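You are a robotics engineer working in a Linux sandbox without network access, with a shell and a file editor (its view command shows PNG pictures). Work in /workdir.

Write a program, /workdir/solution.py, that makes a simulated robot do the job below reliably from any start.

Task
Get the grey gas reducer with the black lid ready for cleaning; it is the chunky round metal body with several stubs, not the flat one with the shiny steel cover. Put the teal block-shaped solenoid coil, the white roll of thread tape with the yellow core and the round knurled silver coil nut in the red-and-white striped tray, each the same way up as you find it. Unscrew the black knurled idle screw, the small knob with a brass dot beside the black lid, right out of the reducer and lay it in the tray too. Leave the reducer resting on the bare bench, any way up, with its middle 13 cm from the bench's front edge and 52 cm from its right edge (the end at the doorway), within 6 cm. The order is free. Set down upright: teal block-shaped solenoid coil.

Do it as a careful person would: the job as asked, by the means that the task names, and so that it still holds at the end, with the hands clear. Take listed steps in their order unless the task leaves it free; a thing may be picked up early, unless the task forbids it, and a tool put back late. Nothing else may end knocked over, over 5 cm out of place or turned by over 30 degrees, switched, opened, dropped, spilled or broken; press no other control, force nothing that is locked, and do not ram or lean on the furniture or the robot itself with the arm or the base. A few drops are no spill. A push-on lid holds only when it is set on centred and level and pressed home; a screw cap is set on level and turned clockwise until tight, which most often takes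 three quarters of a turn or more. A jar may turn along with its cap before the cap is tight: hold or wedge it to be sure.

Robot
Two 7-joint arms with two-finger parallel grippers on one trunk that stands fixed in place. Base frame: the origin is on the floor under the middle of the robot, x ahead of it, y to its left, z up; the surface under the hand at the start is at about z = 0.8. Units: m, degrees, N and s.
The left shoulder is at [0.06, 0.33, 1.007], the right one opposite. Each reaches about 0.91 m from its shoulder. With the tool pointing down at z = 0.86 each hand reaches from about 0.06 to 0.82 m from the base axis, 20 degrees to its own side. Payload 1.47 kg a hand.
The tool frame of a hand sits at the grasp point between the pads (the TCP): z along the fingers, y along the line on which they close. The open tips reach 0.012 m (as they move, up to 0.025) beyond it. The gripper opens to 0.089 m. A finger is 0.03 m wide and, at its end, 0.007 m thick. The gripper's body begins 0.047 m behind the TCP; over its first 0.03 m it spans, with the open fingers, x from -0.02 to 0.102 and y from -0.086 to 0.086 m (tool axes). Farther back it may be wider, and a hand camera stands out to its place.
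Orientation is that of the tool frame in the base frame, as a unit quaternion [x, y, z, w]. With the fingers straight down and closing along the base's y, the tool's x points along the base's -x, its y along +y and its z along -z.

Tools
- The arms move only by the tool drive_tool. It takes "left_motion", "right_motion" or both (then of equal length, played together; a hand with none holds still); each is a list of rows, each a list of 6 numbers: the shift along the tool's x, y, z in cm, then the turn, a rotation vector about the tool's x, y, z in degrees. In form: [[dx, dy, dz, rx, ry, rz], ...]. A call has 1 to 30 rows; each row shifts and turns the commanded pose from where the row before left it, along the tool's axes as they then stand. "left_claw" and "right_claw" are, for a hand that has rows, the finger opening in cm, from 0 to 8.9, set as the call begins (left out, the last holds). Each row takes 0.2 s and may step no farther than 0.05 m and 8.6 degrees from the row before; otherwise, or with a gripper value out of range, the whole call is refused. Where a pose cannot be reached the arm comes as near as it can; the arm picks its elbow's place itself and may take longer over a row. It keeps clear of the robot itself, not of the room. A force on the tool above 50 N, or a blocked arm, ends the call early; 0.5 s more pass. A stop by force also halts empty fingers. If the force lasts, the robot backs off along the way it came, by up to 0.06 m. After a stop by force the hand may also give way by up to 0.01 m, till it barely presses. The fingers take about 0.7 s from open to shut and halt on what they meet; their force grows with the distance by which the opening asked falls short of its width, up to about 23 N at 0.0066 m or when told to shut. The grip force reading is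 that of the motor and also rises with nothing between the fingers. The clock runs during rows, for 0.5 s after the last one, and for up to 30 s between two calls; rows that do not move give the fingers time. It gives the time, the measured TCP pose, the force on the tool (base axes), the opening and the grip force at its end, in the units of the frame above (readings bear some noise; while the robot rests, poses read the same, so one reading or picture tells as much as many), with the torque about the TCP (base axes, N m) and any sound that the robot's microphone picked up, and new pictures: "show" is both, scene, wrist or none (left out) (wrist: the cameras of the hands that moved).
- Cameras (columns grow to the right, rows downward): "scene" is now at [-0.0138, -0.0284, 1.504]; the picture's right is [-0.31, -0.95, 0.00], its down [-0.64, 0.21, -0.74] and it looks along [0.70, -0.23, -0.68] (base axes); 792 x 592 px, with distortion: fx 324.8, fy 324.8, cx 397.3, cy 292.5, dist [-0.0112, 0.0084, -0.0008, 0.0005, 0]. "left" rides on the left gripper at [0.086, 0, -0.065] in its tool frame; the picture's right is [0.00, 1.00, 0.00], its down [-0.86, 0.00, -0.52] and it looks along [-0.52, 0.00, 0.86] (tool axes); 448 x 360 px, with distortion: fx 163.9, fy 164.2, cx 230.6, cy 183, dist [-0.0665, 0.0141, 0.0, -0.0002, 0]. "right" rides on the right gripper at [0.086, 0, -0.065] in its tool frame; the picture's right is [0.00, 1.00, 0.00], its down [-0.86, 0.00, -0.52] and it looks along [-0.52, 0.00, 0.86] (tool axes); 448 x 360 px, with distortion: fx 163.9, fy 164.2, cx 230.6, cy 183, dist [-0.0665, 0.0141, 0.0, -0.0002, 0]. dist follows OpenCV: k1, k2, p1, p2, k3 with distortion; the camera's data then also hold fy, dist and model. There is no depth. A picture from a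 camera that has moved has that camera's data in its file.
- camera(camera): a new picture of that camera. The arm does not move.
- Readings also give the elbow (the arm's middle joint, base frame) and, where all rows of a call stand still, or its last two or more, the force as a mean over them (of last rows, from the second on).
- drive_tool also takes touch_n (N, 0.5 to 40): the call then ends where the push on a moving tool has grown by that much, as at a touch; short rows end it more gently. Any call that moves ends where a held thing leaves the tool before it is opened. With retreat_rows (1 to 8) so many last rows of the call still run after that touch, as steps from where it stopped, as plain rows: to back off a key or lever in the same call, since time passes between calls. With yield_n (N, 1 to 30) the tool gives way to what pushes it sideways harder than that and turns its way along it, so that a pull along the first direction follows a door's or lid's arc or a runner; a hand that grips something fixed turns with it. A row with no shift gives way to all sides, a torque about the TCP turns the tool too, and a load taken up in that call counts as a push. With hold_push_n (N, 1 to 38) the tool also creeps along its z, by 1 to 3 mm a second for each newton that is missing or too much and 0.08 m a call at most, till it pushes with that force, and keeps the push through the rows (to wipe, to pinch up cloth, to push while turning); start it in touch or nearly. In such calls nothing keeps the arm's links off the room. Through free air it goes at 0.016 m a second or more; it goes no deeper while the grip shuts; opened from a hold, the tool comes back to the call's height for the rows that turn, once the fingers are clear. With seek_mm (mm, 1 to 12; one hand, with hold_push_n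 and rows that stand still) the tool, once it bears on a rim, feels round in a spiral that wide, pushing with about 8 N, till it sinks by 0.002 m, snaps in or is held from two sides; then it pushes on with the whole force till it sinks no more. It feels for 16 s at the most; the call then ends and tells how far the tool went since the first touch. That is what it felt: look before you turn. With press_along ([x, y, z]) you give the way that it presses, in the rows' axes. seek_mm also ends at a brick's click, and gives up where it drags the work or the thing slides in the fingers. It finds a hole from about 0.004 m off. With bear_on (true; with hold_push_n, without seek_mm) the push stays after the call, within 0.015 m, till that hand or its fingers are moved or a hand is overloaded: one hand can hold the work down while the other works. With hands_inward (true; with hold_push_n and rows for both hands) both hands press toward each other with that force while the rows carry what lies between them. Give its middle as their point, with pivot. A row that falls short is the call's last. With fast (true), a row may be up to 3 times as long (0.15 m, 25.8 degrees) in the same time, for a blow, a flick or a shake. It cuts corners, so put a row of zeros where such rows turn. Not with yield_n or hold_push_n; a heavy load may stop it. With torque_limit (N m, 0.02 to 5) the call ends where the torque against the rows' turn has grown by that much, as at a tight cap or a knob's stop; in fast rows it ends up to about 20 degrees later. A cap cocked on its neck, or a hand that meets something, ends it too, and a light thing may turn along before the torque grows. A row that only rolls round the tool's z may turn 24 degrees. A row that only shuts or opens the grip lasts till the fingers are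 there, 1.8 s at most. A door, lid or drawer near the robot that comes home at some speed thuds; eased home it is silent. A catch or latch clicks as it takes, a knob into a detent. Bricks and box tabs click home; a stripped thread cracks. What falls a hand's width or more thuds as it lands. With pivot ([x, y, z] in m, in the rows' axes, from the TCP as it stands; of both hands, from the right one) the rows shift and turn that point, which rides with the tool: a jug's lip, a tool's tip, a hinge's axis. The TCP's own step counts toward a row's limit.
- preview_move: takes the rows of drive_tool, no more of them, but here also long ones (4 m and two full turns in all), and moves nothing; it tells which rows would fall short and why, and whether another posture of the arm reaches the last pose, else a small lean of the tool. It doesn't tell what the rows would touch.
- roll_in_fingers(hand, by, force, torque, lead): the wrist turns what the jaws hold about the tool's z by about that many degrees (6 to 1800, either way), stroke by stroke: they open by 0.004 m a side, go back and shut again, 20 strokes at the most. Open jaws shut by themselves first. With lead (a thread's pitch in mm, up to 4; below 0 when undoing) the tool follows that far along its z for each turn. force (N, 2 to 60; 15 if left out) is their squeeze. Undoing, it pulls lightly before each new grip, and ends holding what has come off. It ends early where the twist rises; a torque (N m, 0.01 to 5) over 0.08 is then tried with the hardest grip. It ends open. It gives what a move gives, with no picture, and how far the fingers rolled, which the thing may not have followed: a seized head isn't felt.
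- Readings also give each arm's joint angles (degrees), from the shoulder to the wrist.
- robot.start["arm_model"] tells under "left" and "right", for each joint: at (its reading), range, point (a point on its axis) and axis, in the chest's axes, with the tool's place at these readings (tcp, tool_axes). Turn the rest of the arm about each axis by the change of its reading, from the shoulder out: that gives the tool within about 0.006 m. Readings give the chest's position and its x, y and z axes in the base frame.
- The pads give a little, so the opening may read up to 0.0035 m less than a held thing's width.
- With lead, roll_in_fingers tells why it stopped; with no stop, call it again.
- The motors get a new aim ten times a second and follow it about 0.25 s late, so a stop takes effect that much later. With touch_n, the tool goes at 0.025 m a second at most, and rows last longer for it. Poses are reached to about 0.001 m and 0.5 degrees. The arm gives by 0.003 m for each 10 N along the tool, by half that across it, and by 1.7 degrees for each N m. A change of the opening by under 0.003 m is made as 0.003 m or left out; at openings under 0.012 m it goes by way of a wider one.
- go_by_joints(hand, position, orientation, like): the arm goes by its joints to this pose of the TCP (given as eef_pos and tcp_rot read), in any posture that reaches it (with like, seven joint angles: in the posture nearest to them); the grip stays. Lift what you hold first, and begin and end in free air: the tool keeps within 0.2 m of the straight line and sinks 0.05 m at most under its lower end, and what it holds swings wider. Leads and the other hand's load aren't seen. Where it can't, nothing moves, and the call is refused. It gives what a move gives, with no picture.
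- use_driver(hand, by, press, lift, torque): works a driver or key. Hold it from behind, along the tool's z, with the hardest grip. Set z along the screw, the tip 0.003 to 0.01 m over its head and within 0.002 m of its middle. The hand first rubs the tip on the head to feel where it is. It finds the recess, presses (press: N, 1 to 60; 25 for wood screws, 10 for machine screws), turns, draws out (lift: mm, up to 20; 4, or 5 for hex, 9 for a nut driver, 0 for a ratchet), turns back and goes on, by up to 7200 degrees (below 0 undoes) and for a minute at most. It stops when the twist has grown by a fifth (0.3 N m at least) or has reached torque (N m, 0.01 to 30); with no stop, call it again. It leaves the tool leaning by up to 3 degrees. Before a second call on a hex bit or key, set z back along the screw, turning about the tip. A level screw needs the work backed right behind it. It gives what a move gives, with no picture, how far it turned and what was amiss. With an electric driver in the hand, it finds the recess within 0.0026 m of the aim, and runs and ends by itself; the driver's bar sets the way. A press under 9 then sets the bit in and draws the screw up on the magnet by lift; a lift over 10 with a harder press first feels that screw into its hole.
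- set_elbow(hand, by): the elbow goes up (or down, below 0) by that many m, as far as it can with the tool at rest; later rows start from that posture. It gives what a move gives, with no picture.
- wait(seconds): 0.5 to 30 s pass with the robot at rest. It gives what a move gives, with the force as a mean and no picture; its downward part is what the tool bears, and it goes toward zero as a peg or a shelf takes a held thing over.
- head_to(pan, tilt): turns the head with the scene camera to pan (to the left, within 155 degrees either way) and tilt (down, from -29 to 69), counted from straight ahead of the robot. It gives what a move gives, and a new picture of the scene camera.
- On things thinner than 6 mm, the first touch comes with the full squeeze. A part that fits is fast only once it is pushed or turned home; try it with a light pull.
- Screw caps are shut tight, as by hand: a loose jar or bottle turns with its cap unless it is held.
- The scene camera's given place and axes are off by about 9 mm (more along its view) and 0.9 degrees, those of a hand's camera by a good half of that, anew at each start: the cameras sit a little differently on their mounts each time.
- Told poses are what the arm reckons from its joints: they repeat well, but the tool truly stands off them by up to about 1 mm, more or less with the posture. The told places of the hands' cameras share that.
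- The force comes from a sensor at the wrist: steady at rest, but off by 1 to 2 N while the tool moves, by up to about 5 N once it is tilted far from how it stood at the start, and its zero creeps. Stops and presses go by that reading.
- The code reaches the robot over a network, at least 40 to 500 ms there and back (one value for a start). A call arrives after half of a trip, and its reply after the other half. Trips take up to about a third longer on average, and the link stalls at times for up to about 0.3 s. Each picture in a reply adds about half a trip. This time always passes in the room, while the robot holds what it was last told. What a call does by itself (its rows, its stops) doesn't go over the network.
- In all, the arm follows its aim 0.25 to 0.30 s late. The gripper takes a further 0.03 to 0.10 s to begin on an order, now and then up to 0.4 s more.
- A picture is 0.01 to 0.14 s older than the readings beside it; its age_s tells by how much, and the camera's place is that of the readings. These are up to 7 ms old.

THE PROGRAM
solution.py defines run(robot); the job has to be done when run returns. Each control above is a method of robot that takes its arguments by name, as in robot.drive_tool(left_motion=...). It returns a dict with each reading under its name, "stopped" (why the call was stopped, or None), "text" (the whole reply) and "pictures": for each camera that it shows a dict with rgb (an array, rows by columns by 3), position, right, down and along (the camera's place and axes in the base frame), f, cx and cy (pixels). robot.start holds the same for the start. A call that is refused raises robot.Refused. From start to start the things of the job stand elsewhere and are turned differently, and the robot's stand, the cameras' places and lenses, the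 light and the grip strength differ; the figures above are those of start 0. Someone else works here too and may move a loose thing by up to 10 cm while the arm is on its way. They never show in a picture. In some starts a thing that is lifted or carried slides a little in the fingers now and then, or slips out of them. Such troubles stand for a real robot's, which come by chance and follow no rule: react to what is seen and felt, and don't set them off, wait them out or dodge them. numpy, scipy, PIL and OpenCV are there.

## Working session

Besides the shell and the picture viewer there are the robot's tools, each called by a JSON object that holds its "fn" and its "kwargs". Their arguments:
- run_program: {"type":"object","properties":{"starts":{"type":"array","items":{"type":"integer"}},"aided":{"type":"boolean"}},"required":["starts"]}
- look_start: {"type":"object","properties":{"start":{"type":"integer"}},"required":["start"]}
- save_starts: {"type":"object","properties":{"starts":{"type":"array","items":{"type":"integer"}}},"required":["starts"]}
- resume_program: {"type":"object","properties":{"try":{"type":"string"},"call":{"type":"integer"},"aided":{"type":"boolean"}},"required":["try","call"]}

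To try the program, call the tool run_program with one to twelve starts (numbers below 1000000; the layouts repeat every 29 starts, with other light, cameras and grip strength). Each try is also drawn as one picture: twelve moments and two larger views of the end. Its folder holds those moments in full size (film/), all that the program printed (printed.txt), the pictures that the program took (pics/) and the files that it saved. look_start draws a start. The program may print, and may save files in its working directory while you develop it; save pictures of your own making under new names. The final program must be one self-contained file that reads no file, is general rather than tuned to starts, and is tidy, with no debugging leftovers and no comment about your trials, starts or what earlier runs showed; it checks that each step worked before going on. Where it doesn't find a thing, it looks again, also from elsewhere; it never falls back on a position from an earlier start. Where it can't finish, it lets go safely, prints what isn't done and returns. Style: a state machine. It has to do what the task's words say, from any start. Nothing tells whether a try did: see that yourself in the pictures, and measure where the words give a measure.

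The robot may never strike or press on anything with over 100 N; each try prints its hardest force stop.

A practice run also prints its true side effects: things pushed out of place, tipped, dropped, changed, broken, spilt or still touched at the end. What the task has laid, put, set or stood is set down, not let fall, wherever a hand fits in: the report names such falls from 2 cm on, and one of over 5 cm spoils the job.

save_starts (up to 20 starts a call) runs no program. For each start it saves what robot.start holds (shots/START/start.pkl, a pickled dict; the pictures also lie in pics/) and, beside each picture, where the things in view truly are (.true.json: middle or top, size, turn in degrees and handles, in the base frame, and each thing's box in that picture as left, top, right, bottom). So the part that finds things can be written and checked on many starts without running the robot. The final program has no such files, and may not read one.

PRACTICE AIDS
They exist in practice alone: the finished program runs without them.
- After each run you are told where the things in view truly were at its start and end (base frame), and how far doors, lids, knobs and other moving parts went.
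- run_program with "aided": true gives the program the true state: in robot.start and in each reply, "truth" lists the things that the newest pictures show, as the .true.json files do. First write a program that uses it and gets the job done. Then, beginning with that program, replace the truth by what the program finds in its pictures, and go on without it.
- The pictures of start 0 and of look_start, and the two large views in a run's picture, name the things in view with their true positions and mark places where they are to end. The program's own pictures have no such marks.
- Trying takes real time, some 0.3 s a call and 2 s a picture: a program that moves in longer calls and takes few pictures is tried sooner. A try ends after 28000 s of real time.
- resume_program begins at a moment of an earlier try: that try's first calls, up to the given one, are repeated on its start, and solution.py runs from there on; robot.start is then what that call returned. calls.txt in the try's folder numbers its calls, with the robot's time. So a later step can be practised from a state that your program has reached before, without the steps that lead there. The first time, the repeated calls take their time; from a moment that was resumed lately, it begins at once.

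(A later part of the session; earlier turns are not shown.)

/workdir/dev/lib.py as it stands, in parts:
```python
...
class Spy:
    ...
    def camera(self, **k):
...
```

```bash
cd /workdir && ls runs/028_start100 && wc -l runs/028_start100/calls.txt && cut -c1-200 runs/028_start100/calls.txt | tail -150
```

```text
calls.txt
film
film.png
pics
printed.txt
solution.py
421 runs/028_start100/calls.txt
272 476.6 s drive_tool
273 477.9 s drive_tool
274 480.0 s drive_tool
275 481.6 s drive_tool
276 483.2 s drive_tool
277 484.8 s drive_tool
278 486.4 s drive_tool
279 488.2 s drive_tool
280 493.3 s drive_tool
281 493.3 s camera
282 496.8 s drive_tool
283 498.6 s drive_tool
284 500.2 s drive_tool
285 500.3 s camera
286 504.4 s drive_tool
287 504.4 s camera
288 507.1 s drive_tool
289 507.2 s camera
290 509.4 s drive_tool
291 509.4 s camera
292 511.9 s drive_tool
293 512.0 s camera
294 513.9 s drive_tool
295 519.7 s drive_tool
296 521.7 s drive_tool
297 525.4 s drive_tool
298 527.7 s drive_tool
299 529.9 s drive_tool
300 532.8 s drive_tool
301 532.9 s camera
302 535.6 s drive_tool
303 535.7 s camera
304 537.1 s drive_tool
305 537.2 s camera
306 541.2 s drive_tool
307 541.3 s camera
308 544.0 s drive_tool
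309 544.1 s camera
310 545.3 s drive_tool
311 545.4 s camera
312 547.1 s drive_tool
313 547.2 s camera
314 548.3 s drive_tool
315 553.9 s drive_tool
316 555.7 s drive_tool
317 559.4 s drive_tool
318 561.8 s drive_tool
319 563.8 s drive_tool
320 566.8 s drive_tool
321 566.8 s camera
322 570.3 s drive_tool
323 570.4 s camera
324 572.4 s drive_tool
325 572.5 s camera
326 576.7 s drive_tool
327 576.8 s camera
328 579.8 s drive_tool
329 579.9 s camera
330 581.1 s drive_tool
331 581.2 s camera
332 582.7 s drive_tool
333 582.8 s camera
334 584.1 s drive_tool
335 589.9 s drive_tool
336 591.9 s drive_tool
337 595.7 s drive_tool
338 598.0 s drive_tool
339 600.0 s drive_tool
340 602.9 s drive_tool
341 602.9 s camera
342 605.8 s drive_tool
343 605.9 s camera
344 607.3 s drive_tool
345 607.4 s camera
346 611.6 s drive_tool
347 611.7 s camera
348 614.7 s drive_tool
349 614.8 s camera
350 616.4 s drive_tool
351 616.5 s camera
352 618.9 s drive_tool
353 618.9 s camera
354 620.9 s drive_tool
355 627.0 s drive_tool
356 628.8 s drive_tool
357 632.9 s drive_tool
358 635.3 s drive_tool
359 637.5 s drive_tool
360 640.5 s drive_tool
361 640.5 s camera
362 643.5 s drive_tool
363 643.6 s camera
364 645.4 s drive_tool
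365 645.5 s camera
366 649.9 s drive_tool
367 649.9 s camera
368 653.1 s drive_tool
369 653.2 s camera
370 655.2 s drive_tool
371 655.3 s camera
372 656.9 s drive_tool
373 657.0 s camera
374 658.1 s drive_tool
375 664.0 s drive_tool
376 666.0 s drive_tool
377 670.0 s drive_tool
378 672.3 s drive_tool
379 674.3 s drive_tool
380 677.3 s drive_tool
381 677.4 s camera
382 680.4 s drive_tool
383 680.5 s camera
384 682.4 s drive_tool
385 682.5 s camera
386 686.4 s drive_tool
387 686.5 s camera
388 689.7 s drive_tool
389 689.7 s camera
390 691.7 s drive_tool
391 691.8 s camera
392 693.5 s drive_tool
393 695.1 s drive_tool
394 698.3 s drive_tool
395 698.4 s camera
396 701.5 s drive_tool
397 701.5 s camera
398 703.4 s drive_tool
399 703.4 s camera
400 705.1 s drive_tool
401 706.8 s drive_tool
402 709.3 s drive_tool
403 709.4 s camera
404 712.4 s drive_tool
405 712.5 s camera
406 714.4 s drive_tool
407 714.4 s camera
408 716.1 s drive_tool
409 717.7 s drive_tool
410 724.5 s drive_tool
411 727.1 s drive_tool
412 727.2 s camera
413 730.6 s drive_tool
414 730.7 s camera
415 732.8 s drive_tool
416 735.0 s go_by_joints
417 737.2 s drive_tool
418 737.3 s camera
419 740.7 s drive_tool
420 740.8 s camera
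421 747.4 s drive_tool
```

View /workdir/runs/028_start100/film.png

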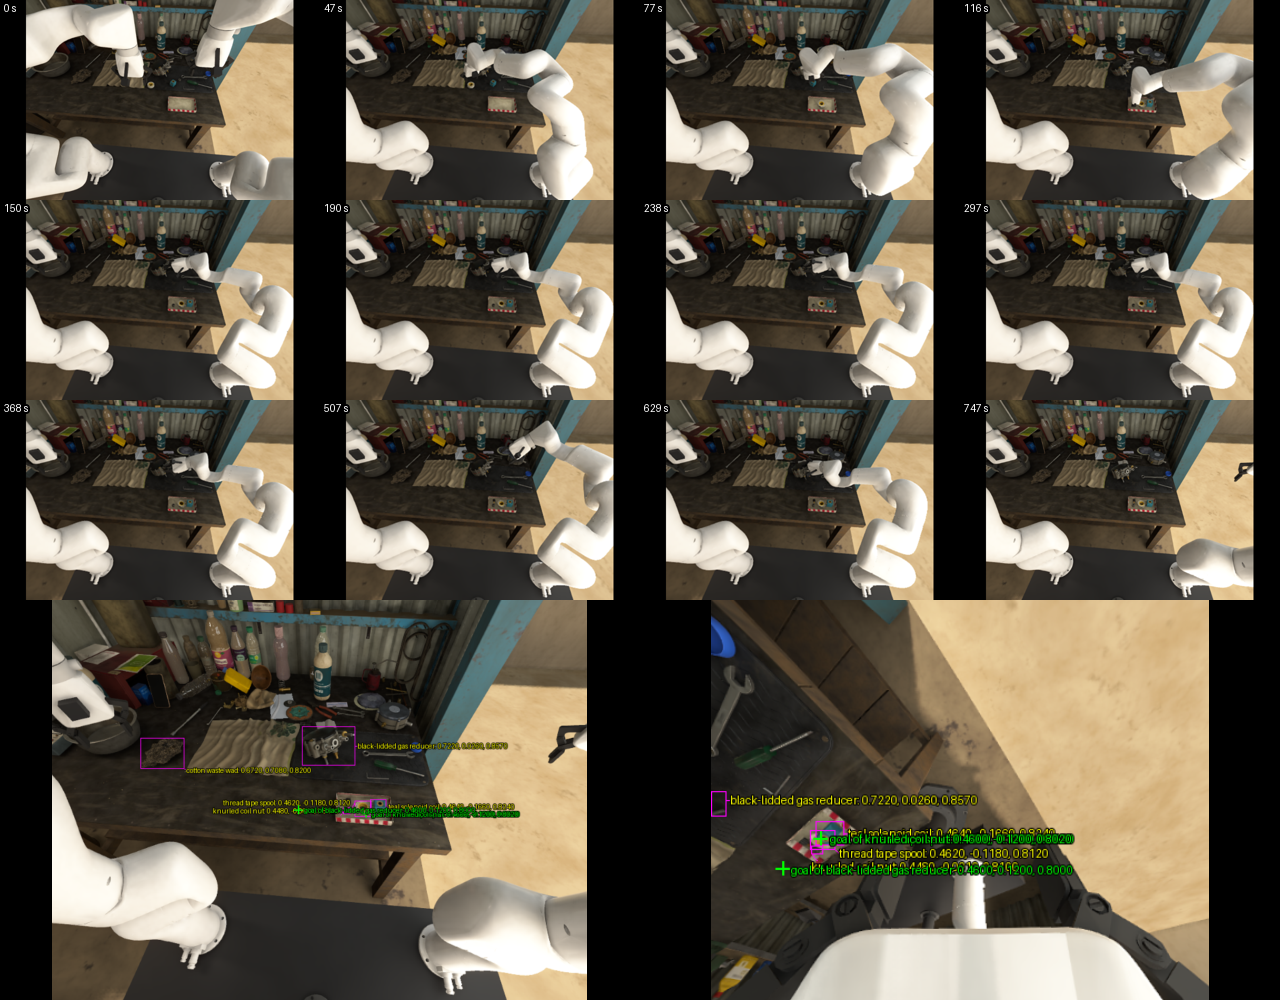

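```bash
cd /workdir && cat dev/e23.py; echo ------; cat dev/devhead.py; echo -----; cat dev/f.sh; cut -c1-200 runs/028_start107/calls.txt | tail -135 | awk '{printf "%s:%s:%s ", $1,$2,substr($4,1,3)} END{print ""}'
```

```text
import random as _random
_n = [0]
def dev_carry(job, way):
    if job.hold.name != 'reducer':
        return
    _n[0] += 1
    if _n[0] > 3:
        return
    rng = _random.Random(hash((round(float(job.link.robot.start['right_eef_pos'][0]), 4), _n[0])))
    k = max(4, int(len(way) * rng.uniform(0.38, 0.6)))
    job.arm.arrive(way[:k])
    log('   INJECT', k, len(way))
    job.arm.grip(0.085)
    job.link.reading['stopped'] = 'the held thing left the tool'
    raise Setback('injected drop')
del TASKS['screw'], TASKS['nut']
------

import pickle as _pickle
import sys as _sys
TRUTH = {}
NOW = [0.0]
LAST = [None]
LOGFILE = [None]
NAMES = {'teal solenoid coil': 'coil', 'thread tape spool': 'tape', 'knurled coil nut': 'nut', 'striped card tray': 'tray',
         'black-lidded gas reducer': 'reducer', 'black knurled idle screw': 'screw'}
np.set_printoptions(suppress=True, linewidth=200)


def log(*a):
    if LOGFILE[0]:
        with open(LOGFILE[0], 'a') as f:
            print('%6.1f' % NOW[0], *a, file=f)
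    else:
        print(*a)


def dev_reply(r):
    NOW[0] = r.get('time_s', NOW[0])
    if 'time_s' in r:
        LAST[0] = r
    if r.get('sound'):
        log('SOUND', r['sound'])
    for t in r.get('truth', []) or []:
        if 'centre' in t and 'yaw' in t and 'bolt' not in t['name']:
            n = NAMES.get(t['name'], t['name'])
            old = TRUTH.get(n)
            if old is not None and not (n in ('screw', 'reducer') and np.linalg.norm(np.subtract(old['centre'], t['centre'])) < 0.006) and (np.linalg.norm(np.subtract(old['centre'], t['centre'])) > 0.004 or abs(wrap(old['yaw'] - t['yaw'])) > 5 or abs(old['tilt'] - t['tilt']) > 4):
                log('   ~', n, old['centre'], old['yaw'], old['tilt'], '->', t['centre'], t['yaw'], t['tilt'])
            TRUTH[n] = t


class Spy:
    def __init__(self, robot, quiet=False):
        self._r = robot
        self.n = 0
        LOGFILE[0] = None if quiet else 'log.txt'
        dev_reply(robot.start)

    def __getattr__(self, k):
        return getattr(self._r, k)

    def camera(self, **k):
        r = self._r.camera(**k)
        self.n += 1
        dev_reply(r)
        f, chain, job = _sys._getframe(1), [], None
        while f is not None and f.f_code.co_name != 'run':
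            chain.append(f.f_code.co_name)
            f = f.f_back
        job = f.f_locals.get('self') if f is not None else None
        h = k['camera']
        rec = dict(cam=h, chain=chain, task=getattr(job, 'task', None), time=NOW[0], truth=dict(TRUTH),
                   seen=[NAMES.get(t['name'], t['name']) for t in r.get('truth', []) or []],
                   pic={a: b for a, b in r['pictures'][h].items()}, reading={a: b for a, b in LAST[0].items() if a.startswith(h)})
        rec['pic']['rgb'] = None
        rec['png'] = cv2.imencode('.png', np.ascontiguousarray(r['pictures'][h]['rgb']))[1].tobytes()
        with open('views.pkl', 'ab') as out:
            _pickle.dump(rec, out)
        return r



def tpose(name, t):
    c = np.array(t['centre'], float)
    if name == 'tray':
        return Pose(np.append(c[:2], 0.8), rz(wrap(t['yaw'] - 90, 180) + 90))
    if name == 'reducer':
        return Pose(c, rz(t['yaw']) @ turn_about((1, 0, 0), -t['tilt']))
    if name == 'coil' and t['tilt'] < 10:
        yaw = t['yaw'] - 90
        c[2] = np.mean(t['foot_top_z'])
        return Pose(c - 0.0055 * level(yaw), rz(yaw))
    if name in ('tape', 'nut'):
        c[2] = np.mean(t['foot_top_z'])
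    return Pose(c, np.eye(3))


def versus(name, pose):
    t = TRUTH.get(name)
    if t is None:
        return 'at %s yaw %.0f tilt %.0f' % (pose.p.round(3), azimuth_of(pose.R[:, 0]), tilt_of(pose.R))
    T = tpose(name, t)
    p = placed(0.009 * X, pose) if name == 'screw' else pose.p
    e = (p - T.p) * 1000
    return '%serr %s yaw %.1f tilt %.0f/%d' % ('BAD ' if np.linalg.norm(e) > 4.5 else '', e.round(1), 0 if name in ('tape', 'nut', 'screw') else wrap(azimuth_of(pose.R[:, 0]) - azimuth_of(T.R[:, 0])), tilt_of(pose.R), t['tilt'])


def dev_seen(name, best, notes, n):
    rival = max([q for q in notes if q[0] and (best is None or np.linalg.norm(q[3].p - best.p) > 0.012)], key=lambda q: q[1], default=None)
    rival = 'rival %.2f/%.0f at %s' % (rival[1], rival[2], rival[3].p.round(3)) if rival else ''
    if best is None:
        log('   missed', name, n, 'views', rival, 'truth', TRUTH.get(name, {}).get('centre'))
    else:
        q = next(q for q in notes if q[3] is best)
        log('   saw', name, n, 'views %.2f/%.0f' % (q[1], q[2]), versus(name, best), rival)


def dev_carry(job, way):
    pass
-----
#!/bin/bash
# f.sh RUN [from-regex] [lines]
grep -vE 'CHOOSE|SEARCH|RECOVER|APPROACH_|PICK_|SET_DOWN|CARRY|  go |stroke|pull|shows|recover|unwind|INSPECT|UNSCREW|GRIP_' /workdir/runs/$1/log.txt | awk "/${2:-.}/{p=1} p" | sed 's/\(saw.*\) rival.*/\1/; s/  */ /g' | cut -c1-140 | head -${3:-60}
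257:490.0:dri 258:492.0:dri 259:493.7:dri 260:494.7:dri 261:496.6:dri 262:498.0:dri 263:499.9:dri 264:501.7:dri 265:502.6:dri 266:504.6:dri 267:505.9:dri 268:508.1:dri 269:509.8:dri 270:510.8:dri 271:512.7:dri 272:514.1:dri 273:516.0:dri 274:517.8:dri 275:519.5:dri 276:521.2:dri 277:523.0:dri 278:524.8:dri 279:531.8:dri 280:538.5:dri 281:543.7:dri 282:543.9:cam 283:547.6:dri 284:549.6:dri 285:551.4:dri 286:551.6:cam 287:558.6:dri 288:562.3:dri 289:562.5:cam 290:565.6:dri 291:565.8:cam 292:567.5:dri 293:567.6:cam 294:569.4:dri 295:569.6:cam 296:570.9:dri 297:576.9:dri 298:578.8:dri 299:584.6:dri 300:587.0:dri 301:589.2:dri 302:592.2:dri 303:592.5:cam 304:595.5:dri 305:595.7:cam 306:597.4:dri 307:597.6:cam 308:602.3:dri 309:602.5:cam 310:605.8:dri 311:606.0:cam 312:608.3:dri 313:608.5:cam 314:610.2:dri 315:610.4:cam 316:611.8:dri 317:617.6:dri 318:619.5:dri 319:623.9:dri 320:626.5:dri 321:628.6:dri 322:631.7:dri 323:631.9:cam 324:635.4:dri 325:635.6:cam 326:637.6:dri 327:637.8:cam 328:642.8:dri 329:643.0:cam 330:646.3:dri 331:646.5:cam 332:648.6:dri 333:648.8:cam 334:650.8:dri 335:652.5:dri 336:658.3:dri 337:661.9:go_ 338:666.6:dri 339:666.8:cam 340:670.2:dri 341:670.4:cam 342:672.6:dri 343:672.9:cam 344:674.8:dri 345:676.5:dri 346:679.3:dri 347:679.5:cam 348:682.9:dri 349:683.1:cam 350:685.1:dri 351:685.4:cam 352:687.3:dri 353:689.2:dri 354:691.9:dri 355:692.1:cam 356:695.4:dri 357:695.6:cam 358:697.8:dri 359:698.0:cam 360:699.9:dri 361:701.7:dri 362:707.5:dri 363:711.0:go_ 364:715.5:dri 365:715.8:cam 366:719.0:dri 367:719.2:cam 368:721.3:dri 369:721.5:cam 370:723.4:dri 371:725.2:dri 372:727.9:dri 373:728.1:cam 374:731.4:dri 375:731.6:cam 376:733.7:dri 377:733.9:cam 378:735.8:dri 379:737.6:dri 380:744.3:dri 381:747.1:dri 382:747.3:cam 383:751.0:dri 384:751.2:cam 385:754.9:dri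 386:755.1:cam 387:757.8:dri 388:760.3:go_ 389:765.3:dri 390:765.5:cam 391:772.5:dri 
```

View /workdir/runs/028_start107/film.png

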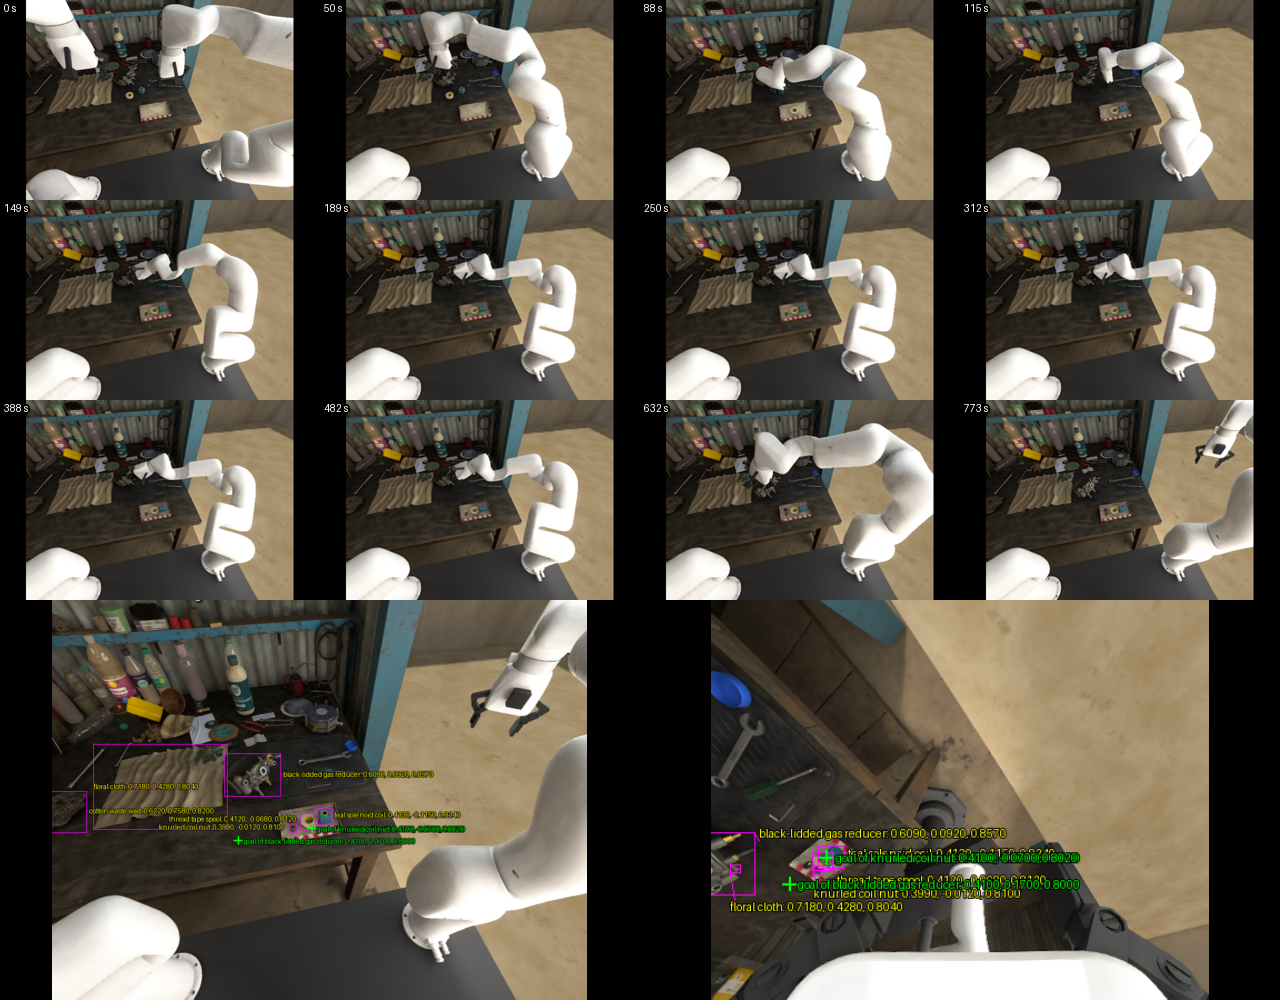

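```bash
cd /workdir && cp solution.py old/final_028.py && cat > solution.py <<'E'
def run(robot):
    s = robot.start
    print({k: s[k] for k in s if k.startswith('right') or k in ('stopped', 'sound', 'time_s')})
    print(s['text'][:500])
    r = robot.camera(camera='right')
    for t in r.get('truth', []):
        if 'reducer' in t['name']: print(t)
E
```

```text
(no output)
```

{"fn": "resume_program", "kwargs": {"try": "028_start100", "call": 296, "aided": true}}

```text
start 100: the program ran to its end; ended at 522 s after 1 calls; force stops 0; side effects: reducer is still touched; picture: runs/029_start100/film.png
truly, at the start (base frame, m): teal solenoid coil middle [0.645, -0.052, 0.825], turned -125.0 degrees; striped card tray top [0.46, -0.12, 0.802], turned -90.0 degrees; thread tape spool middle [0.625, 0.119, 0.813], turned -147.0 degrees; knurled coil nut middle [0.705, -0.11, 0.811], turned -90.0 degrees; black-lidded gas reducer middle [0.783, 0.032, 0.857], turned 168.0 degrees; bench front strip top [0.46, 0.23, 0.8], turned -90.0 degrees; striped card tray middle [0.46, -0.12, 0.81], turned -90.0 degrees; black knurled idle screw middle [0.707, 0.019, 0.912], turned 168.0 degrees; hex key middle [0.625, -0.181, 0.807], turned -88.0 degrees
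truly, at the end (base frame, m): teal solenoid coil middle [0.464, -0.166, 0.824], turned -180.0 degrees; striped card tray top [0.46, -0.12, 0.802], turned -90.0 degrees; thread tape spool middle [0.462, -0.118, 0.812], turned -13.0 degrees; knurled coil nut middle [0.448, -0.061, 0.81], turned -90.0 degrees; black-lidded gas reducer middle [0.779, 0.033, 0.857], turned 168.0 degrees; bench front strip top [0.46, 0.23, 0.8], turned -90.0 degrees; black hose elbow middle [0.935, 0.139, 0.811], turned -90.0 degrees; hex key middle [0.625, -0.181, 0.807], turned -88.0 degrees; green screwdriver middle [0.662, -0.266, 0.817], turned -107.0 degrees; 19 mm spanner middle [0.755, -0.238, 0.809], turned -87.0 degrees; orange pliers middle [1.062, 0.085, 0.806], turned -128.0 degrees; black knurled idle screw middle [0.48, -0.066, 0.813], turned -90.0 degrees; pliers jaw middle [1.072, 0.056, 0.806], turned to 0.0 degrees (shut 0.0, open 32.0); orange diaphragm middle [1.032, 0.182, 0.809], turned -90.0 degrees; 13 mm spanner middle [1.078, -0.067, 0.803], turned -104.0 degrees; striped card tray middle [0.46, -0.12, 0.81], turned -90.0 degrees
truly, parts that move: pliers jaw turns from 0 (shut) to 32 (open) degrees: 0 at the start, 0 to 0 on the way, 0 at the end
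{'stopped': None, 'time_s': 521.7, 'right_eef_pos': [0.7724, 0.0161, 0.8977], 'right_tcp_rot': [0.088, 0.86, 0.5, 0.053], 'right_force': [-4.2, -1.8, -0.1], 'right_mean force': [-3.68, -1.35, -1.28], 'right_torque': [0.53, -0.26, -0.34], 'right_opening': 0.0748, 'right_grip_force': 20.1, 'right_joint angles': [-16.9, 81.3, 73.0, 61.9, -19.1, 38.4, -158.1], 'right_elbow': [0.3539, -0.3671, 1.0362], "right joints allow a turn about the tool's z of": [360.0, -20.0]}
time_s: 521.7
left_eef_pos: [0.4287, 0.5881, 1.0968]
left_tcp_rot: [0.954, 0.301, 0.0, 0.0]
left_force: [-0.3, -0.6, 0.1]
left_mean force: [-0.38, -0.64, 0.09]
left_torque: [0.07, -0.05, 0.0]
left_opening: 0.0888
left_grip_force: 0.0
left_joint angles: [-31.4, -5.3, -3.4, 101.5, -0.3, 83.8, 0.3]
left_elbow: [0.0801, 0.346, 1.3041]
right_eef_pos: [0.7724, 0.0161, 0.8977]
right_tcp_rot: [0.088, 0.86, 0.5, 0.053]
right_force: [-4.2, -1.8, -0.1]
right_mean force: [-3.68, -1.35, -1.28]
right_torque: 
{'name': 'black-lidded gas reducer', 'centre': [0.779, 0.033, 0.857], 'size': [0.171, 0.127, 0.188], 'yaw': 168.0, 'tilt': 61, 'foot_top_z': [0.756, 0.959]}
```

{"fn": "resume_program", "kwargs": {"try": "028_start100", "call": 297, "aided": true}}

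```text
start 100: the program ran to its end; ended at 525 s after 1 calls; force stops 0; side effects: reducer is still touched; picture: runs/030_start100/film.png
truly, at the start (base frame, m): teal solenoid coil middle [0.645, -0.052, 0.825], turned -125.0 degrees; striped card tray top [0.46, -0.12, 0.802], turned -90.0 degrees; thread tape spool middle [0.625, 0.119, 0.813], turned -147.0 degrees; knurled coil nut middle [0.705, -0.11, 0.811], turned -90.0 degrees; black-lidded gas reducer middle [0.783, 0.032, 0.857], turned 168.0 degrees; bench front strip top [0.46, 0.23, 0.8], turned -90.0 degrees; striped card tray middle [0.46, -0.12, 0.81], turned -90.0 degrees; black knurled idle screw middle [0.707, 0.019, 0.912], turned 168.0 degrees; hex key middle [0.625, -0.181, 0.807], turned -88.0 degrees
truly, at the end (base frame, m): teal solenoid coil middle [0.464, -0.166, 0.824], turned -180.0 degrees; striped card tray top [0.46, -0.12, 0.802], turned -90.0 degrees; thread tape spool middle [0.462, -0.118, 0.812], turned -13.0 degrees; knurled coil nut middle [0.448, -0.061, 0.81], turned -90.0 degrees; black-lidded gas reducer middle [0.766, 0.04, 0.865], turned 162.0 degrees; bench front strip top [0.46, 0.23, 0.8], turned -90.0 degrees; crumpled clear wrapper middle [0.946, 0.041, 0.803], its own corners [[0.908, 0.08, 0.8], [0.93, -0.01, 0.802], [0.983, 0.004, 0.8], [0.961, 0.094, 0.8]], 99% lying open; black hose elbow middle [0.935, 0.139, 0.811], turned -90.0 degrees; hex key middle [0.625, -0.181, 0.807], turned -88.0 degrees; green screwdriver middle [0.662, -0.266, 0.817], turned -107.0 degrees; 19 mm spanner middle [0.755, -0.238, 0.809], turned -87.0 degrees; black knurled idle screw middle [0.48, -0.066, 0.813], turned -90.0 degrees; orange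 pliers middle [1.062, 0.085, 0.806], turned -128.0 degrees; pliers jaw middle [1.072, 0.056, 0.806], turned to 0.0 degrees (shut 0.0, open 32.0); orange diaphragm middle [1.032, 0.182, 0.809], turned -90.0 degrees; striped card tray middle [0.46, -0.12, 0.81], turned -90.0 degrees
truly, parts that move: pliers jaw turns from 0 (shut) to 32 (open) degrees: 0 at the start, 0 to 0 on the way, 0 at the end
{'stopped': 'stopped in row 7 (right hand): the held thing left the tool; the commanded pose is now the measured one', 'time_s': 525.4, 'right_eef_pos': [0.7545, 0.0185, 0.9124], 'right_tcp_rot': [0.086, 0.86, 0.499, 0.054], 'right_force': [-4.7, -3.3, -8.3], 'right_torque': [0.39, -0.36, -0.42], 'right_opening': 0.068, 'right_grip_force': 2.5, 'right_joint angles': [-20.6, 78.2, 73.2, 69.9, -19.4, 35.2, -155.7], 'right_elbow': [0.3491, -0.3851, 1.0519], "right joints allow a turn about the tool's z of": [360.0, -30.0]}
time_s: 525.4
left_eef_pos: [0.4289, 0.588, 1.0968]
left_tcp_rot: [0.954, 0.301, 0.0, 0.0]
left_force: [-0.2, -0.4, -0.3]
left_torque: [0.04, -0.02, -0.02]
left_opening: 0.0888
left_grip_force: 0.0
left_joint angles: [-31.4, -5.3, -3.4, 101.5, -0.3, 83.8, 0.3]
left_elbow: [0.08, 0.346, 1.3041]
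right_eef_pos: [0.7545, 0.0185, 0.9124]
right_tcp_rot: [0.086, 0.86, 0.499, 0.054]
right_force: [-4.7, -3.3, -8.3]
right_torque: [0.39, -0.36, -0.42]
right_opening: 0.068
right_grip_force: 2.5
right_joint 
{'name': 'black-lidded gas reducer', 'centre': [0.766, 0.04, 0.865], 'size': [0.171, 0.127, 0.188], 'yaw': 162.0, 'tilt': 55, 'foot_top_z': [0.752, 0.978]}
```

```bash
cd /workdir && grep -n "DRUM_WIDTH" old/src_022/*.py runs/025_start29/solution.py | grep grip; for r in runs/02[1-7]_start*; do [ -f $r/log.txt ] && echo "$r: $(awk '/GRIP_REDUCER/{p=1} p' $r/log.txt | grep -E ' width| down|SETBACK|recover' | sed 's/  */ /g' | cut -c1-95 | head -6 | tr '\n' '|')"; done | grep width | cut -c1-420
```

```text
runs/022_start10:  611.7 width 0.0748 [1.17 1.4 0.12]| 625.5 down True [ 0.4 0.8 -0.1] [ 2.1 0.8 -6.9] 0.0748|
runs/022_start15:  547.1 width 0.0752 [ 0.67 -0.57 1.05]| 560.0 down True [ 0. 1.4 -0.2] [ 2.6 0.9 -9.4] 0.0748|
runs/022_start18:  521.8 width 0.0752 [ 0.69 0.45 -0.16]| 530.6 down True [-0.8 -0.5 4.1] [ 0.5 1.2 -10.2] 0.0749|
runs/022_start8:  629.4 width 0.0752 [-0.78 0.28 1.45]| 642.3 down True [-0.9 1.6 -0.3] [-0.5 2. -5.5] 0.0749|
runs/023_start19:  781.7 width 0.0748 [1.7 0.11 2.61]| 795.0 down True [-0.1 1.4 -0.5] [ 0.5 1.7 -6.8] 0.0748| 814.4 width 0.036 [-0.04 0.1 1.28]| 820.0 down True [ 0.5 -0.4 2. ] [0. 0. 0.7] 0.036|
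runs/023_start20:  756.9 width 0.0748 [ 1.28 -0.65 0.69]| 775.6 down True [ 0.7 0.5 -0.2] [ 1.1 1.1 -8.4] 0.0748|
runs/023_start21:  856.1 width 0.0752 [-0.11 0.98 0.58]| 874.0 down True [-0.2 0.8 0.3] [ 0.1 1.8 -10.8] 0.0748|
runs/023_start22:  852.1 width 0.0753 [-0.02 -0.91 -0.86]| 869.9 down True [-0.2 0.8 0.3] [ 0.9 0.9 -11.7] 0.0747|
runs/023_start24:  793.9 width 0.0748 [-0.8 -0.25 0.01]| 802.6 SETBACK stopped in row 22 (right hand): the held thing left the tool; the commanded pose| 802.6 recover [0.6026 0.0536 0.9396] 0.0532 [-1.3 -2.9 -2.5] stopped in row 22 (right hand): t| 836.5 width 0.0748 [-0.39 0.16 0.42]| 848.3 SETBACK the reducer has slipped out| 848.3 recover [0.4241 0.118 0.9346] 0.0668 [ -1. 0. -13.2] None|
runs/025_start29:  562.6 width 0.0749 [3.1 0.83 0.37]| 576.1 down True [-0.2 1.1 0. ] [ 3.1 2.4 -9.2] 0.0749|
runs/025_start30:  628.1 width 0.0749 [ 3.11 -0.03 -2.09]| 637.7 SETBACK the reducer has slipped out| 637.7 recover [0.4589 0.1509 0.9123] 0.062 [ 4.8 -1.6 -2.1] None|
runs/025_start31:  708.8 width 0.0748 [ 1.07 -0.05 -0.14]| 718.6 SETBACK the reducer has slipped out| 718.6 recover [0.405 0.1036 0.9115] 0.0624 [ 3.3 -0.2 -3. ] None|
runs/025_start32:  606.8 width 0.0748 [-0.82 4.08 0.02]| 619.6 down True [0.5 0.8 7.4] [-0.7 5.1 -8.4] 0.0712|
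runs/025_start33:  612.3 width 0.0748 [0.55 0.42 1.86]| 619.1 SETBACK stopped in row 24 (right hand): the held thing left the tool; the commanded pose| 619.1 recover [0.5131 0.0742 0.9114] 0.062 [ 0.6 2.2 -0.7] stopped in row 24 (right hand): the| 683.1 width 0.0752 [-0.55 0.48 1.66]| 691.8 down True [ 0.8 -0.5 0.2] [-0.6 -0.5 -8.6] 0.0748|
runs/025_start34:  552.5 width 0.0753 [ 0.43 -0.92 -0.21]| 561.8 SETBACK the reducer has slipped out| 561.8 recover [0.4094 0.052 0.9142] 0.0613 [ 3.4 -1. -8.9] None|
runs/025_start35:  515.7 width 0.0749 [0.42 0.11 1.63]| 528.1 down True [-0. 0.1 -0. ] [ 0.3 -0.4 -10.4] 0.0749|
runs/025_start36:  562.5 width 0.0748 [ 0.75 -0.4 -0.57]| 571.7 SETBACK the reducer has slipped out| 571.7 recover [0.4104 0.1027 0.9136] 0.0656 [ 3.5 -1. -6.8] None|
runs/025_start37:  582.0 width 0.0747 [ 0.94 -1.41 1.15]| 595.0 down True [-0.4 0.9 0.8] [ 1.5 0.9 -8.2] 0.0747|
runs/025_start38:  528.4 width 0.0747 [ 1.03 -1.35 1.27]| 541.4 down True [ 0.8 -0.4 0. ] [ 0.5 0.3 -10.5] 0.0747|
runs/026_start18:  238.2 width 0.0749 [1.35 0.88 0.7 ]| 250.9 down True [-0.2 -0.2 0.4] [ 1.3 1. -10.3] 0.0749|
runs/026_start30:  256.0 width 0.0693 [-0.7 -3.4 1.36]| 260.5 SETBACK stopped in row 9 (right hand): the held thing left the tool; the commanded pose | 260.5 recover [0.7345 0.0726 0.9116] 0.0667 [ 0.9 -1.9 -6.4] stopped in row 9 (right hand): th| 297.4 width 0.0749 [ 3.45 0.21 -1.99]| 310.5 down True [-0. 1. -0.2] [ 2.1 -1.9 -10.9] 0.0749|
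runs/026_start34:  251.7 width 0.0691 [-2.38 -4.18 3.02]| 255.2 SETBACK stopped in row 6 (right hand): the held thing left the tool; the commanded pose | 255.2 recover [ 0.7214 -0.0343 0.9095] 0.0651 [-0.8 -1.8 -6.3] stopped in row 6 (right hand): | 289.9 width 0.0748 [ 0.08 -0.42 0.35]| 293.3 SETBACK stopped in row 6 (right hand): the held thing left the tool; the commanded pose | 293.3 recover [ 0.7118 -0.0409 0.91
runs/026_start35:  261.1 width 0.0749 [ 0.57 -0.19 1.72]| 273.6 down True [-0.2 -0.6 3.2] [ 0. -1.2 -5.7] 0.072|
runs/027_start26:  196.4 width 0.0748 [-0.86 -0.05 0.28]| 200.6 SETBACK stopped in row 8 (right hand): the held thing left the tool; the commanded pose | 200.6 recover [0.7498 0.07 0.9138] 0.068 [-1.7 -2.2 -7.1] stopped in row 8 (right hand): the h| 234.0 width 0.0748 [-0.69 -0.84 -1.79]| 241.2 SETBACK injected drop| 241.2 recover [0.6822 0.0854 0.9174] 0.086 [-2.19 -4.02 -6.85] the held thing left the tool|
runs/027_start27:  123.9 width 0.0749 [ 1.71 -0.19 0.59]| 132.7 SETBACK injected drop| 132.7 recover [0.5895 0.0535 0.9146] 0.086 [ 1.62 -2.66 -7.73] the held thing left the tool| 169.4 width 0.0749 [ 2.53 -0.26 -1.01]| 176.3 SETBACK injected drop| 176.3 recover [0.5377 0.0505 0.9137] 0.0857 [ 1.28 -2.65 -7.8 ] the held thing left the tool|
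runs/027_start28:  211.7 width 0.0749 [-0.46 0.56 0.76]| 220.1 SETBACK injected drop| 220.1 recover [0.5679 0.0598 0.9115] 0.0861 [-0.15 -1.78 -6.12] the held thing left the tool| 269.7 width 0.0752 [0.62 0.05 0.81]| 277.0 SETBACK injected drop| 277.0 recover [0.5066 0.0643 0.9181] 0.0861 [-0.47 -3.52 -4.86] the held thing left the tool|
runs/027_start39:  118.2 width 0.0749 [0.85 0.62 1.72]| 125.0 SETBACK injected drop| 125.0 recover [0.6615 0.0945 0.9117] 0.0857 [-0.79 -2.48 -5.94] the held thing left the tool| 156.2 width 0.0749 [ 0. -0.22 2.07]| 162.8 SETBACK injected drop| 162.8 recover [0.6146 0.0959 0.9162] 0.0857 [-0.65 -3.09 -5.48] the held thing left the tool|
```

```bash
cd /workdir && grep -n "arm.grip(" old/src_022/50_job.py; ls runs/029_start100/pics runs/030_start100/pics; ls runs/028_start100/pics | tail -45 | tr '\n' ' '; python3 - <<'E'
from PIL import Image
import glob
fs=[sorted(glob.glob('/workdir/runs/029_start100/pics/*right.png'))[-1],sorted(glob.glob('/workdir/runs/030_start100/pics/*right.png'))[-1]]
a=sorted(glob.glob('/workdir/runs/028_start100/pics/*right.png'))
print(len(a))
E
```

```text
291:        found = arm.grip(width - 0.010)
310:            arm.grip(WIDE_OPEN)
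313:            arm.grip(hold.width + RELEASE_PLAY)
353:            arm.grip(width + KNOB_PLAY)
387:        width = arm.grip(0.05)
441:            arm.grip(arm.opening + 0.012)
runs/029_start100/pics:
338_right.json
338_right.png

runs/030_start100/pics:
340_right.json
340_right.png
405_right.png 407_right.json 407_right.png 409_right.json 409_right.png 411_right.json 411_right.png 413_right.json 413_right.png 415_right.json 415_right.png 417_right.json 417_right.png 426_right.json 426_right.png 428_right.json 428_right.png 430_right.json 430_right.png 432_right.json 432_right.png 434_right.json 434_right.png 436_right.json 436_right.png 440_right.json 440_right.png 443_right.json 443_right.png 445_right.json 445_right.png 449_right.json 449_right.png 451_right.json 451_right.png 453_right.json 453_right.png 458_right.json 458_right.png 460_right.json 460_right.png 464_right.json 464_right.png 467_right.json 467_right.png 75
```

```bash
cd /workdir && python3 - <<'E'
from PIL import Image
import glob
a=sorted(glob.glob('/workdir/runs/028_start100/pics/*right.png'))
i=[k for k,f in enumerate(a) if int(f.split('/')[-1][:3])<338]
fs=['/workdir/runs/029_start100/pics/338_right.png','/workdir/runs/030_start100/pics/340_right.png']+a[i[-1]-3:i[-1]+1]
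W=Image.new('RGB',(3*600,2*482))
for k,f in enumerate(fs):
    im=Image.open(f).convert('RGB').resize((600,482),Image.LANCZOS).point(lambda v:int(255*(v/255)**0.6))
    W.paste(im,((k%3)*600,(k//3)*482))
W.save('dev/m.png')
E
```

```text
(no output)
```

View /workdir/dev/m.png

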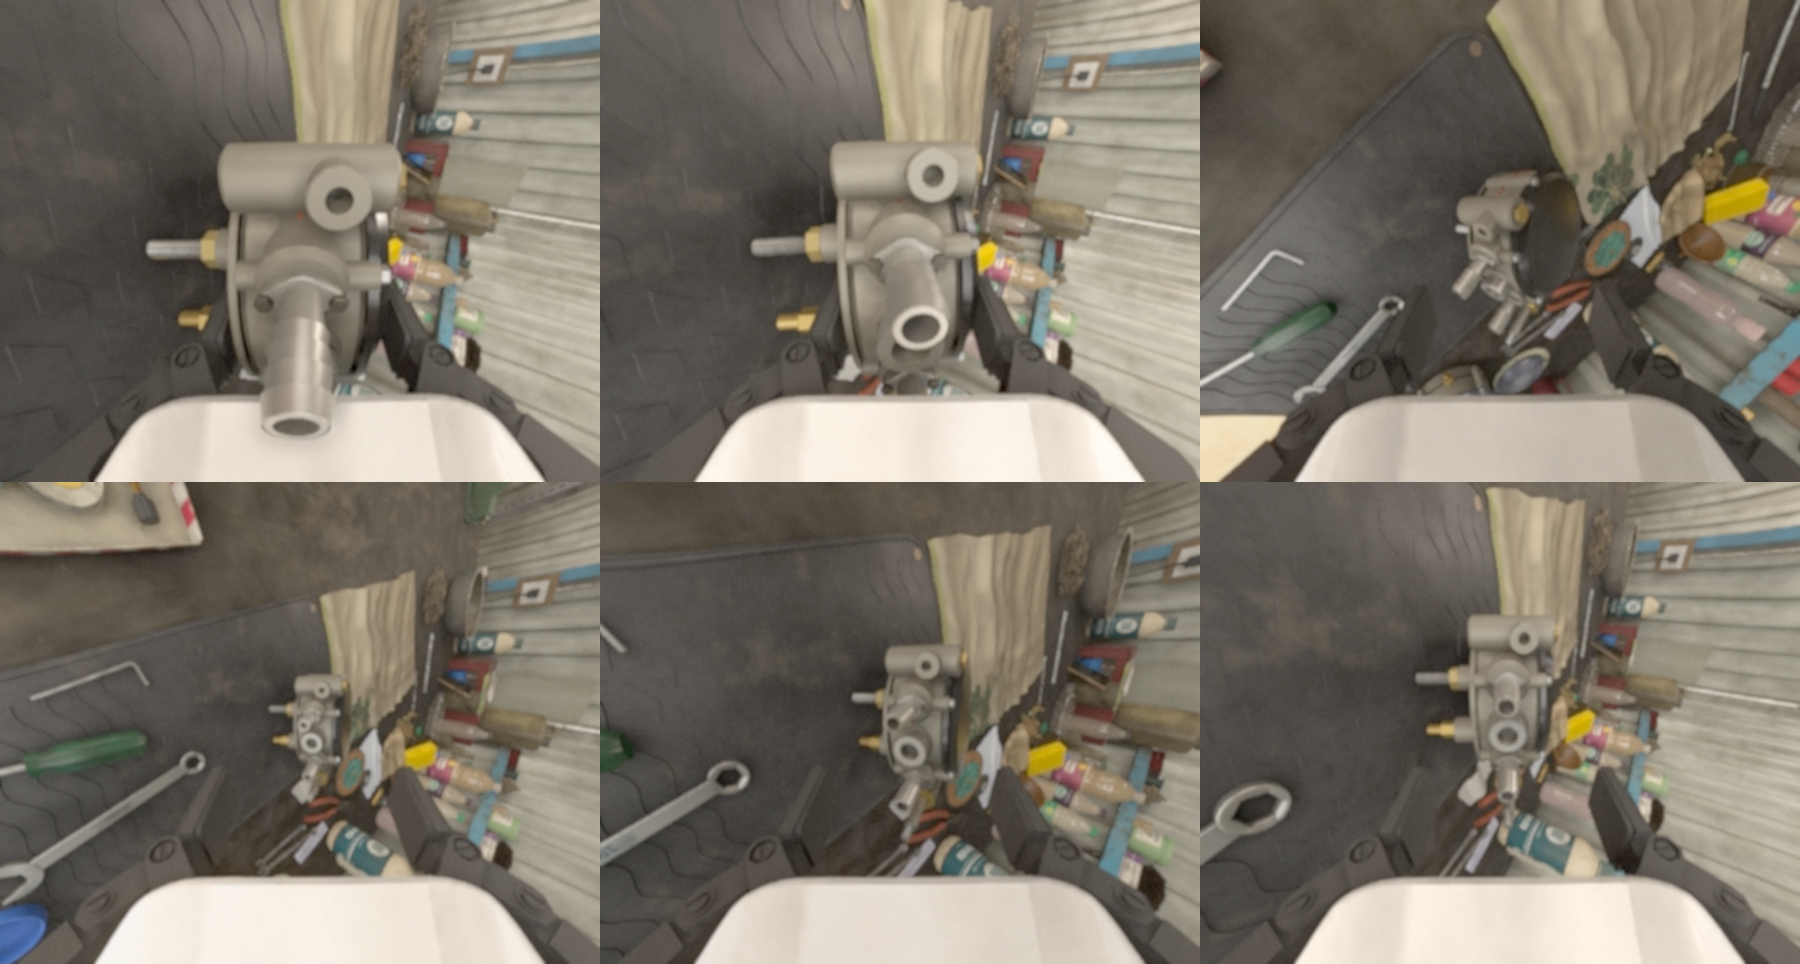

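```bash
cd /workdir && cat > solution.py <<'E'
import numpy as np
from scipy.spatial.transform import Rotation as Ro
S=[0.]*6
def run(robot):
    s = robot.start
    print('arm_model' in s, s['right_eef_pos'], s['right_opening'])
    p0=np.array(s['right_eef_pos']); R=Ro.from_quat(s['right_tcp_rot']).as_matrix()
    def rep(tag,r):
        d=(np.array(r['right_eef_pos'])-p0)@R*1000
        t=[t for t in robot.camera(camera='right').get('truth',[]) if 'reducer' in t['name']]
        print(tag,d.round(1),r['right_opening'],r['right_grip_force'],(np.array(r['right_force'])@R).round(1),(r['stopped'] or '')[:40],[(q['centre'],q['yaw'],q['tilt']) for q in t])
    r=robot.drive_tool(right_motion=[[0,0,0.2,0,0,0]]*15,touch_n=3.0); rep('deep',r)
    for k in range(9):
        r=robot.drive_tool(right_motion=[S]*5,right_claw=5.0); rep('shut',r)
        robot.drive_tool(right_motion=[S]*4,right_claw=8.9)
        robot.drive_tool(right_motion=[[0,0,-0.4,0,0,0]])
E
```

```text
(no output)
```

{"fn": "resume_program", "kwargs": {"try": "028_start100", "call": 295, "aided": true}}

```text
start 100: the program ran to its end; ended at 563 s after 38 calls; force stops 0; side effects: none; picture: runs/031_start100/film.png
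truly, at the start (base frame, m): teal solenoid coil middle [0.645, -0.052, 0.825], turned -125.0 degrees; striped card tray top [0.46, -0.12, 0.802], turned -90.0 degrees; thread tape spool middle [0.625, 0.119, 0.813], turned -147.0 degrees; knurled coil nut middle [0.705, -0.11, 0.811], turned -90.0 degrees; black-lidded gas reducer middle [0.783, 0.032, 0.857], turned 168.0 degrees; bench front strip top [0.46, 0.23, 0.8], turned -90.0 degrees; striped card tray middle [0.46, -0.12, 0.81], turned -90.0 degrees; black knurled idle screw middle [0.707, 0.019, 0.912], turned 168.0 degrees; hex key middle [0.625, -0.181, 0.807], turned -88.0 degrees
truly, at the end (base frame, m): teal solenoid coil middle [0.464, -0.166, 0.824], turned -180.0 degrees; striped card tray top [0.46, -0.12, 0.802], turned -90.0 degrees; thread tape spool middle [0.462, -0.118, 0.812], turned -13.0 degrees; knurled coil nut middle [0.448, -0.061, 0.81], turned -90.0 degrees; black-lidded gas reducer middle [0.78, 0.033, 0.857], turned 168.0 degrees; bench front strip top [0.46, 0.23, 0.8], turned -90.0 degrees; crumpled clear wrapper middle [0.946, 0.041, 0.803], its own corners [[0.908, 0.08, 0.8], [0.93, -0.01, 0.802], [0.983, 0.004, 0.8], [0.961, 0.094, 0.8]], 99% lying open; black hose elbow middle [0.935, 0.139, 0.811], turned -90.0 degrees; hex key middle [0.625, -0.181, 0.807], turned -88.0 degrees; green screwdriver middle [0.662, -0.266, 0.817], turned -107.0 degrees; 19 mm spanner middle [0.755, -0.238, 0.809], turned -87.0 degrees; 10 mm spanner middle [1.038, -0.077, 0.803], turned -96.0 degrees; black knurled idle screw middle [0.48, -0.066, 0.813], turned -90.0 degrees; orange pliers middle [1.062, 0.085, 0.806], turned -128.0 degrees; pliers jaw middle [1.072, 0.056, 0.806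], turned to 0.0 degrees (shut 0.0, open 32.0); 13 mm spanner middle [1.078, -0.067, 0.803], turned -104.0 degrees
truly, parts that move: pliers jaw turns from 0 (shut) to 32 (open) degrees: 0 at the start, 0 to 0 on the way, 0 at the end
True [0.7726, 0.0158, 0.8962] 0.0888
deep [ 0.7  0.6 13.7] 0.0888 0.0 [ 3.9 -3.7 -1.4] stopped in row 9 (right hand): the force [([0.779, 0.033, 0.857], 168.0, 61)]
shut [ 0.2  1.5 13.3] 0.0748 23.0 [ 2.2 -0.6 -0.1]  [([0.779, 0.033, 0.857], 168.0, 61)]
shut [0.7 1.5 9.5] 0.0748 23.4 [ 1.6 -1.2 -0.1]  [([0.779, 0.033, 0.857], 168.0, 61)]
shut [0.9 1.4 5.6] 0.0748 22.8 [ 3.9 -2.3 -2.9]  [([0.779, 0.033, 0.857], 168.0, 61)]
shut [0.3 1.3 1.5] 0.0748 22.7 [ 3.4 -1.3 -2.3]  [([0.779, 0.033, 0.857], 168.0, 61)]
shut [-1.   2.3 -6.4] 0.0692 23.4 [ 5.1 -2.2 -6.2]  [([0.78, 0.033, 0.858], 168.0, 61)]
shut [ 0.6  2.  -7.5] 0.0684 22.3 [ 4.5 -2.  -3.2]  [([0.78, 0.033, 0.858], 168.0, 61)]
shut [  1.    0.9 -11.1] 0.0668 23.1 [ 4.  -2.9 -2.5]  [([0.78, 0.033, 0.857], 168.0, 61)]
shut [  0.4   0.1 -14.9] 0.0652 22.2 [ 3.7 -4.4 -2.1]  [([0.78, 0.033, 0.858], 168.0, 61)]
shut [  0.6  -0.8 -18.2] 0.0632 23.0 [ 3.  -4.3 -2.1]  [([0.78, 0.033, 0.858], 168.0, 61)]
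```

```bash
cd /workdir && cat > solution.py <<'E'
def run(robot):
    s = robot.start
    print({k: s[k] for k in s if k.startswith('right') or k in ('stopped', 'sound', 'time_s')})
    print([l for l in s['text'].split('\n') if not l.startswith(('left','right_','chest'))])
    print(s['arm_model']['right']['range'])
E
```

```text
(no output)
```

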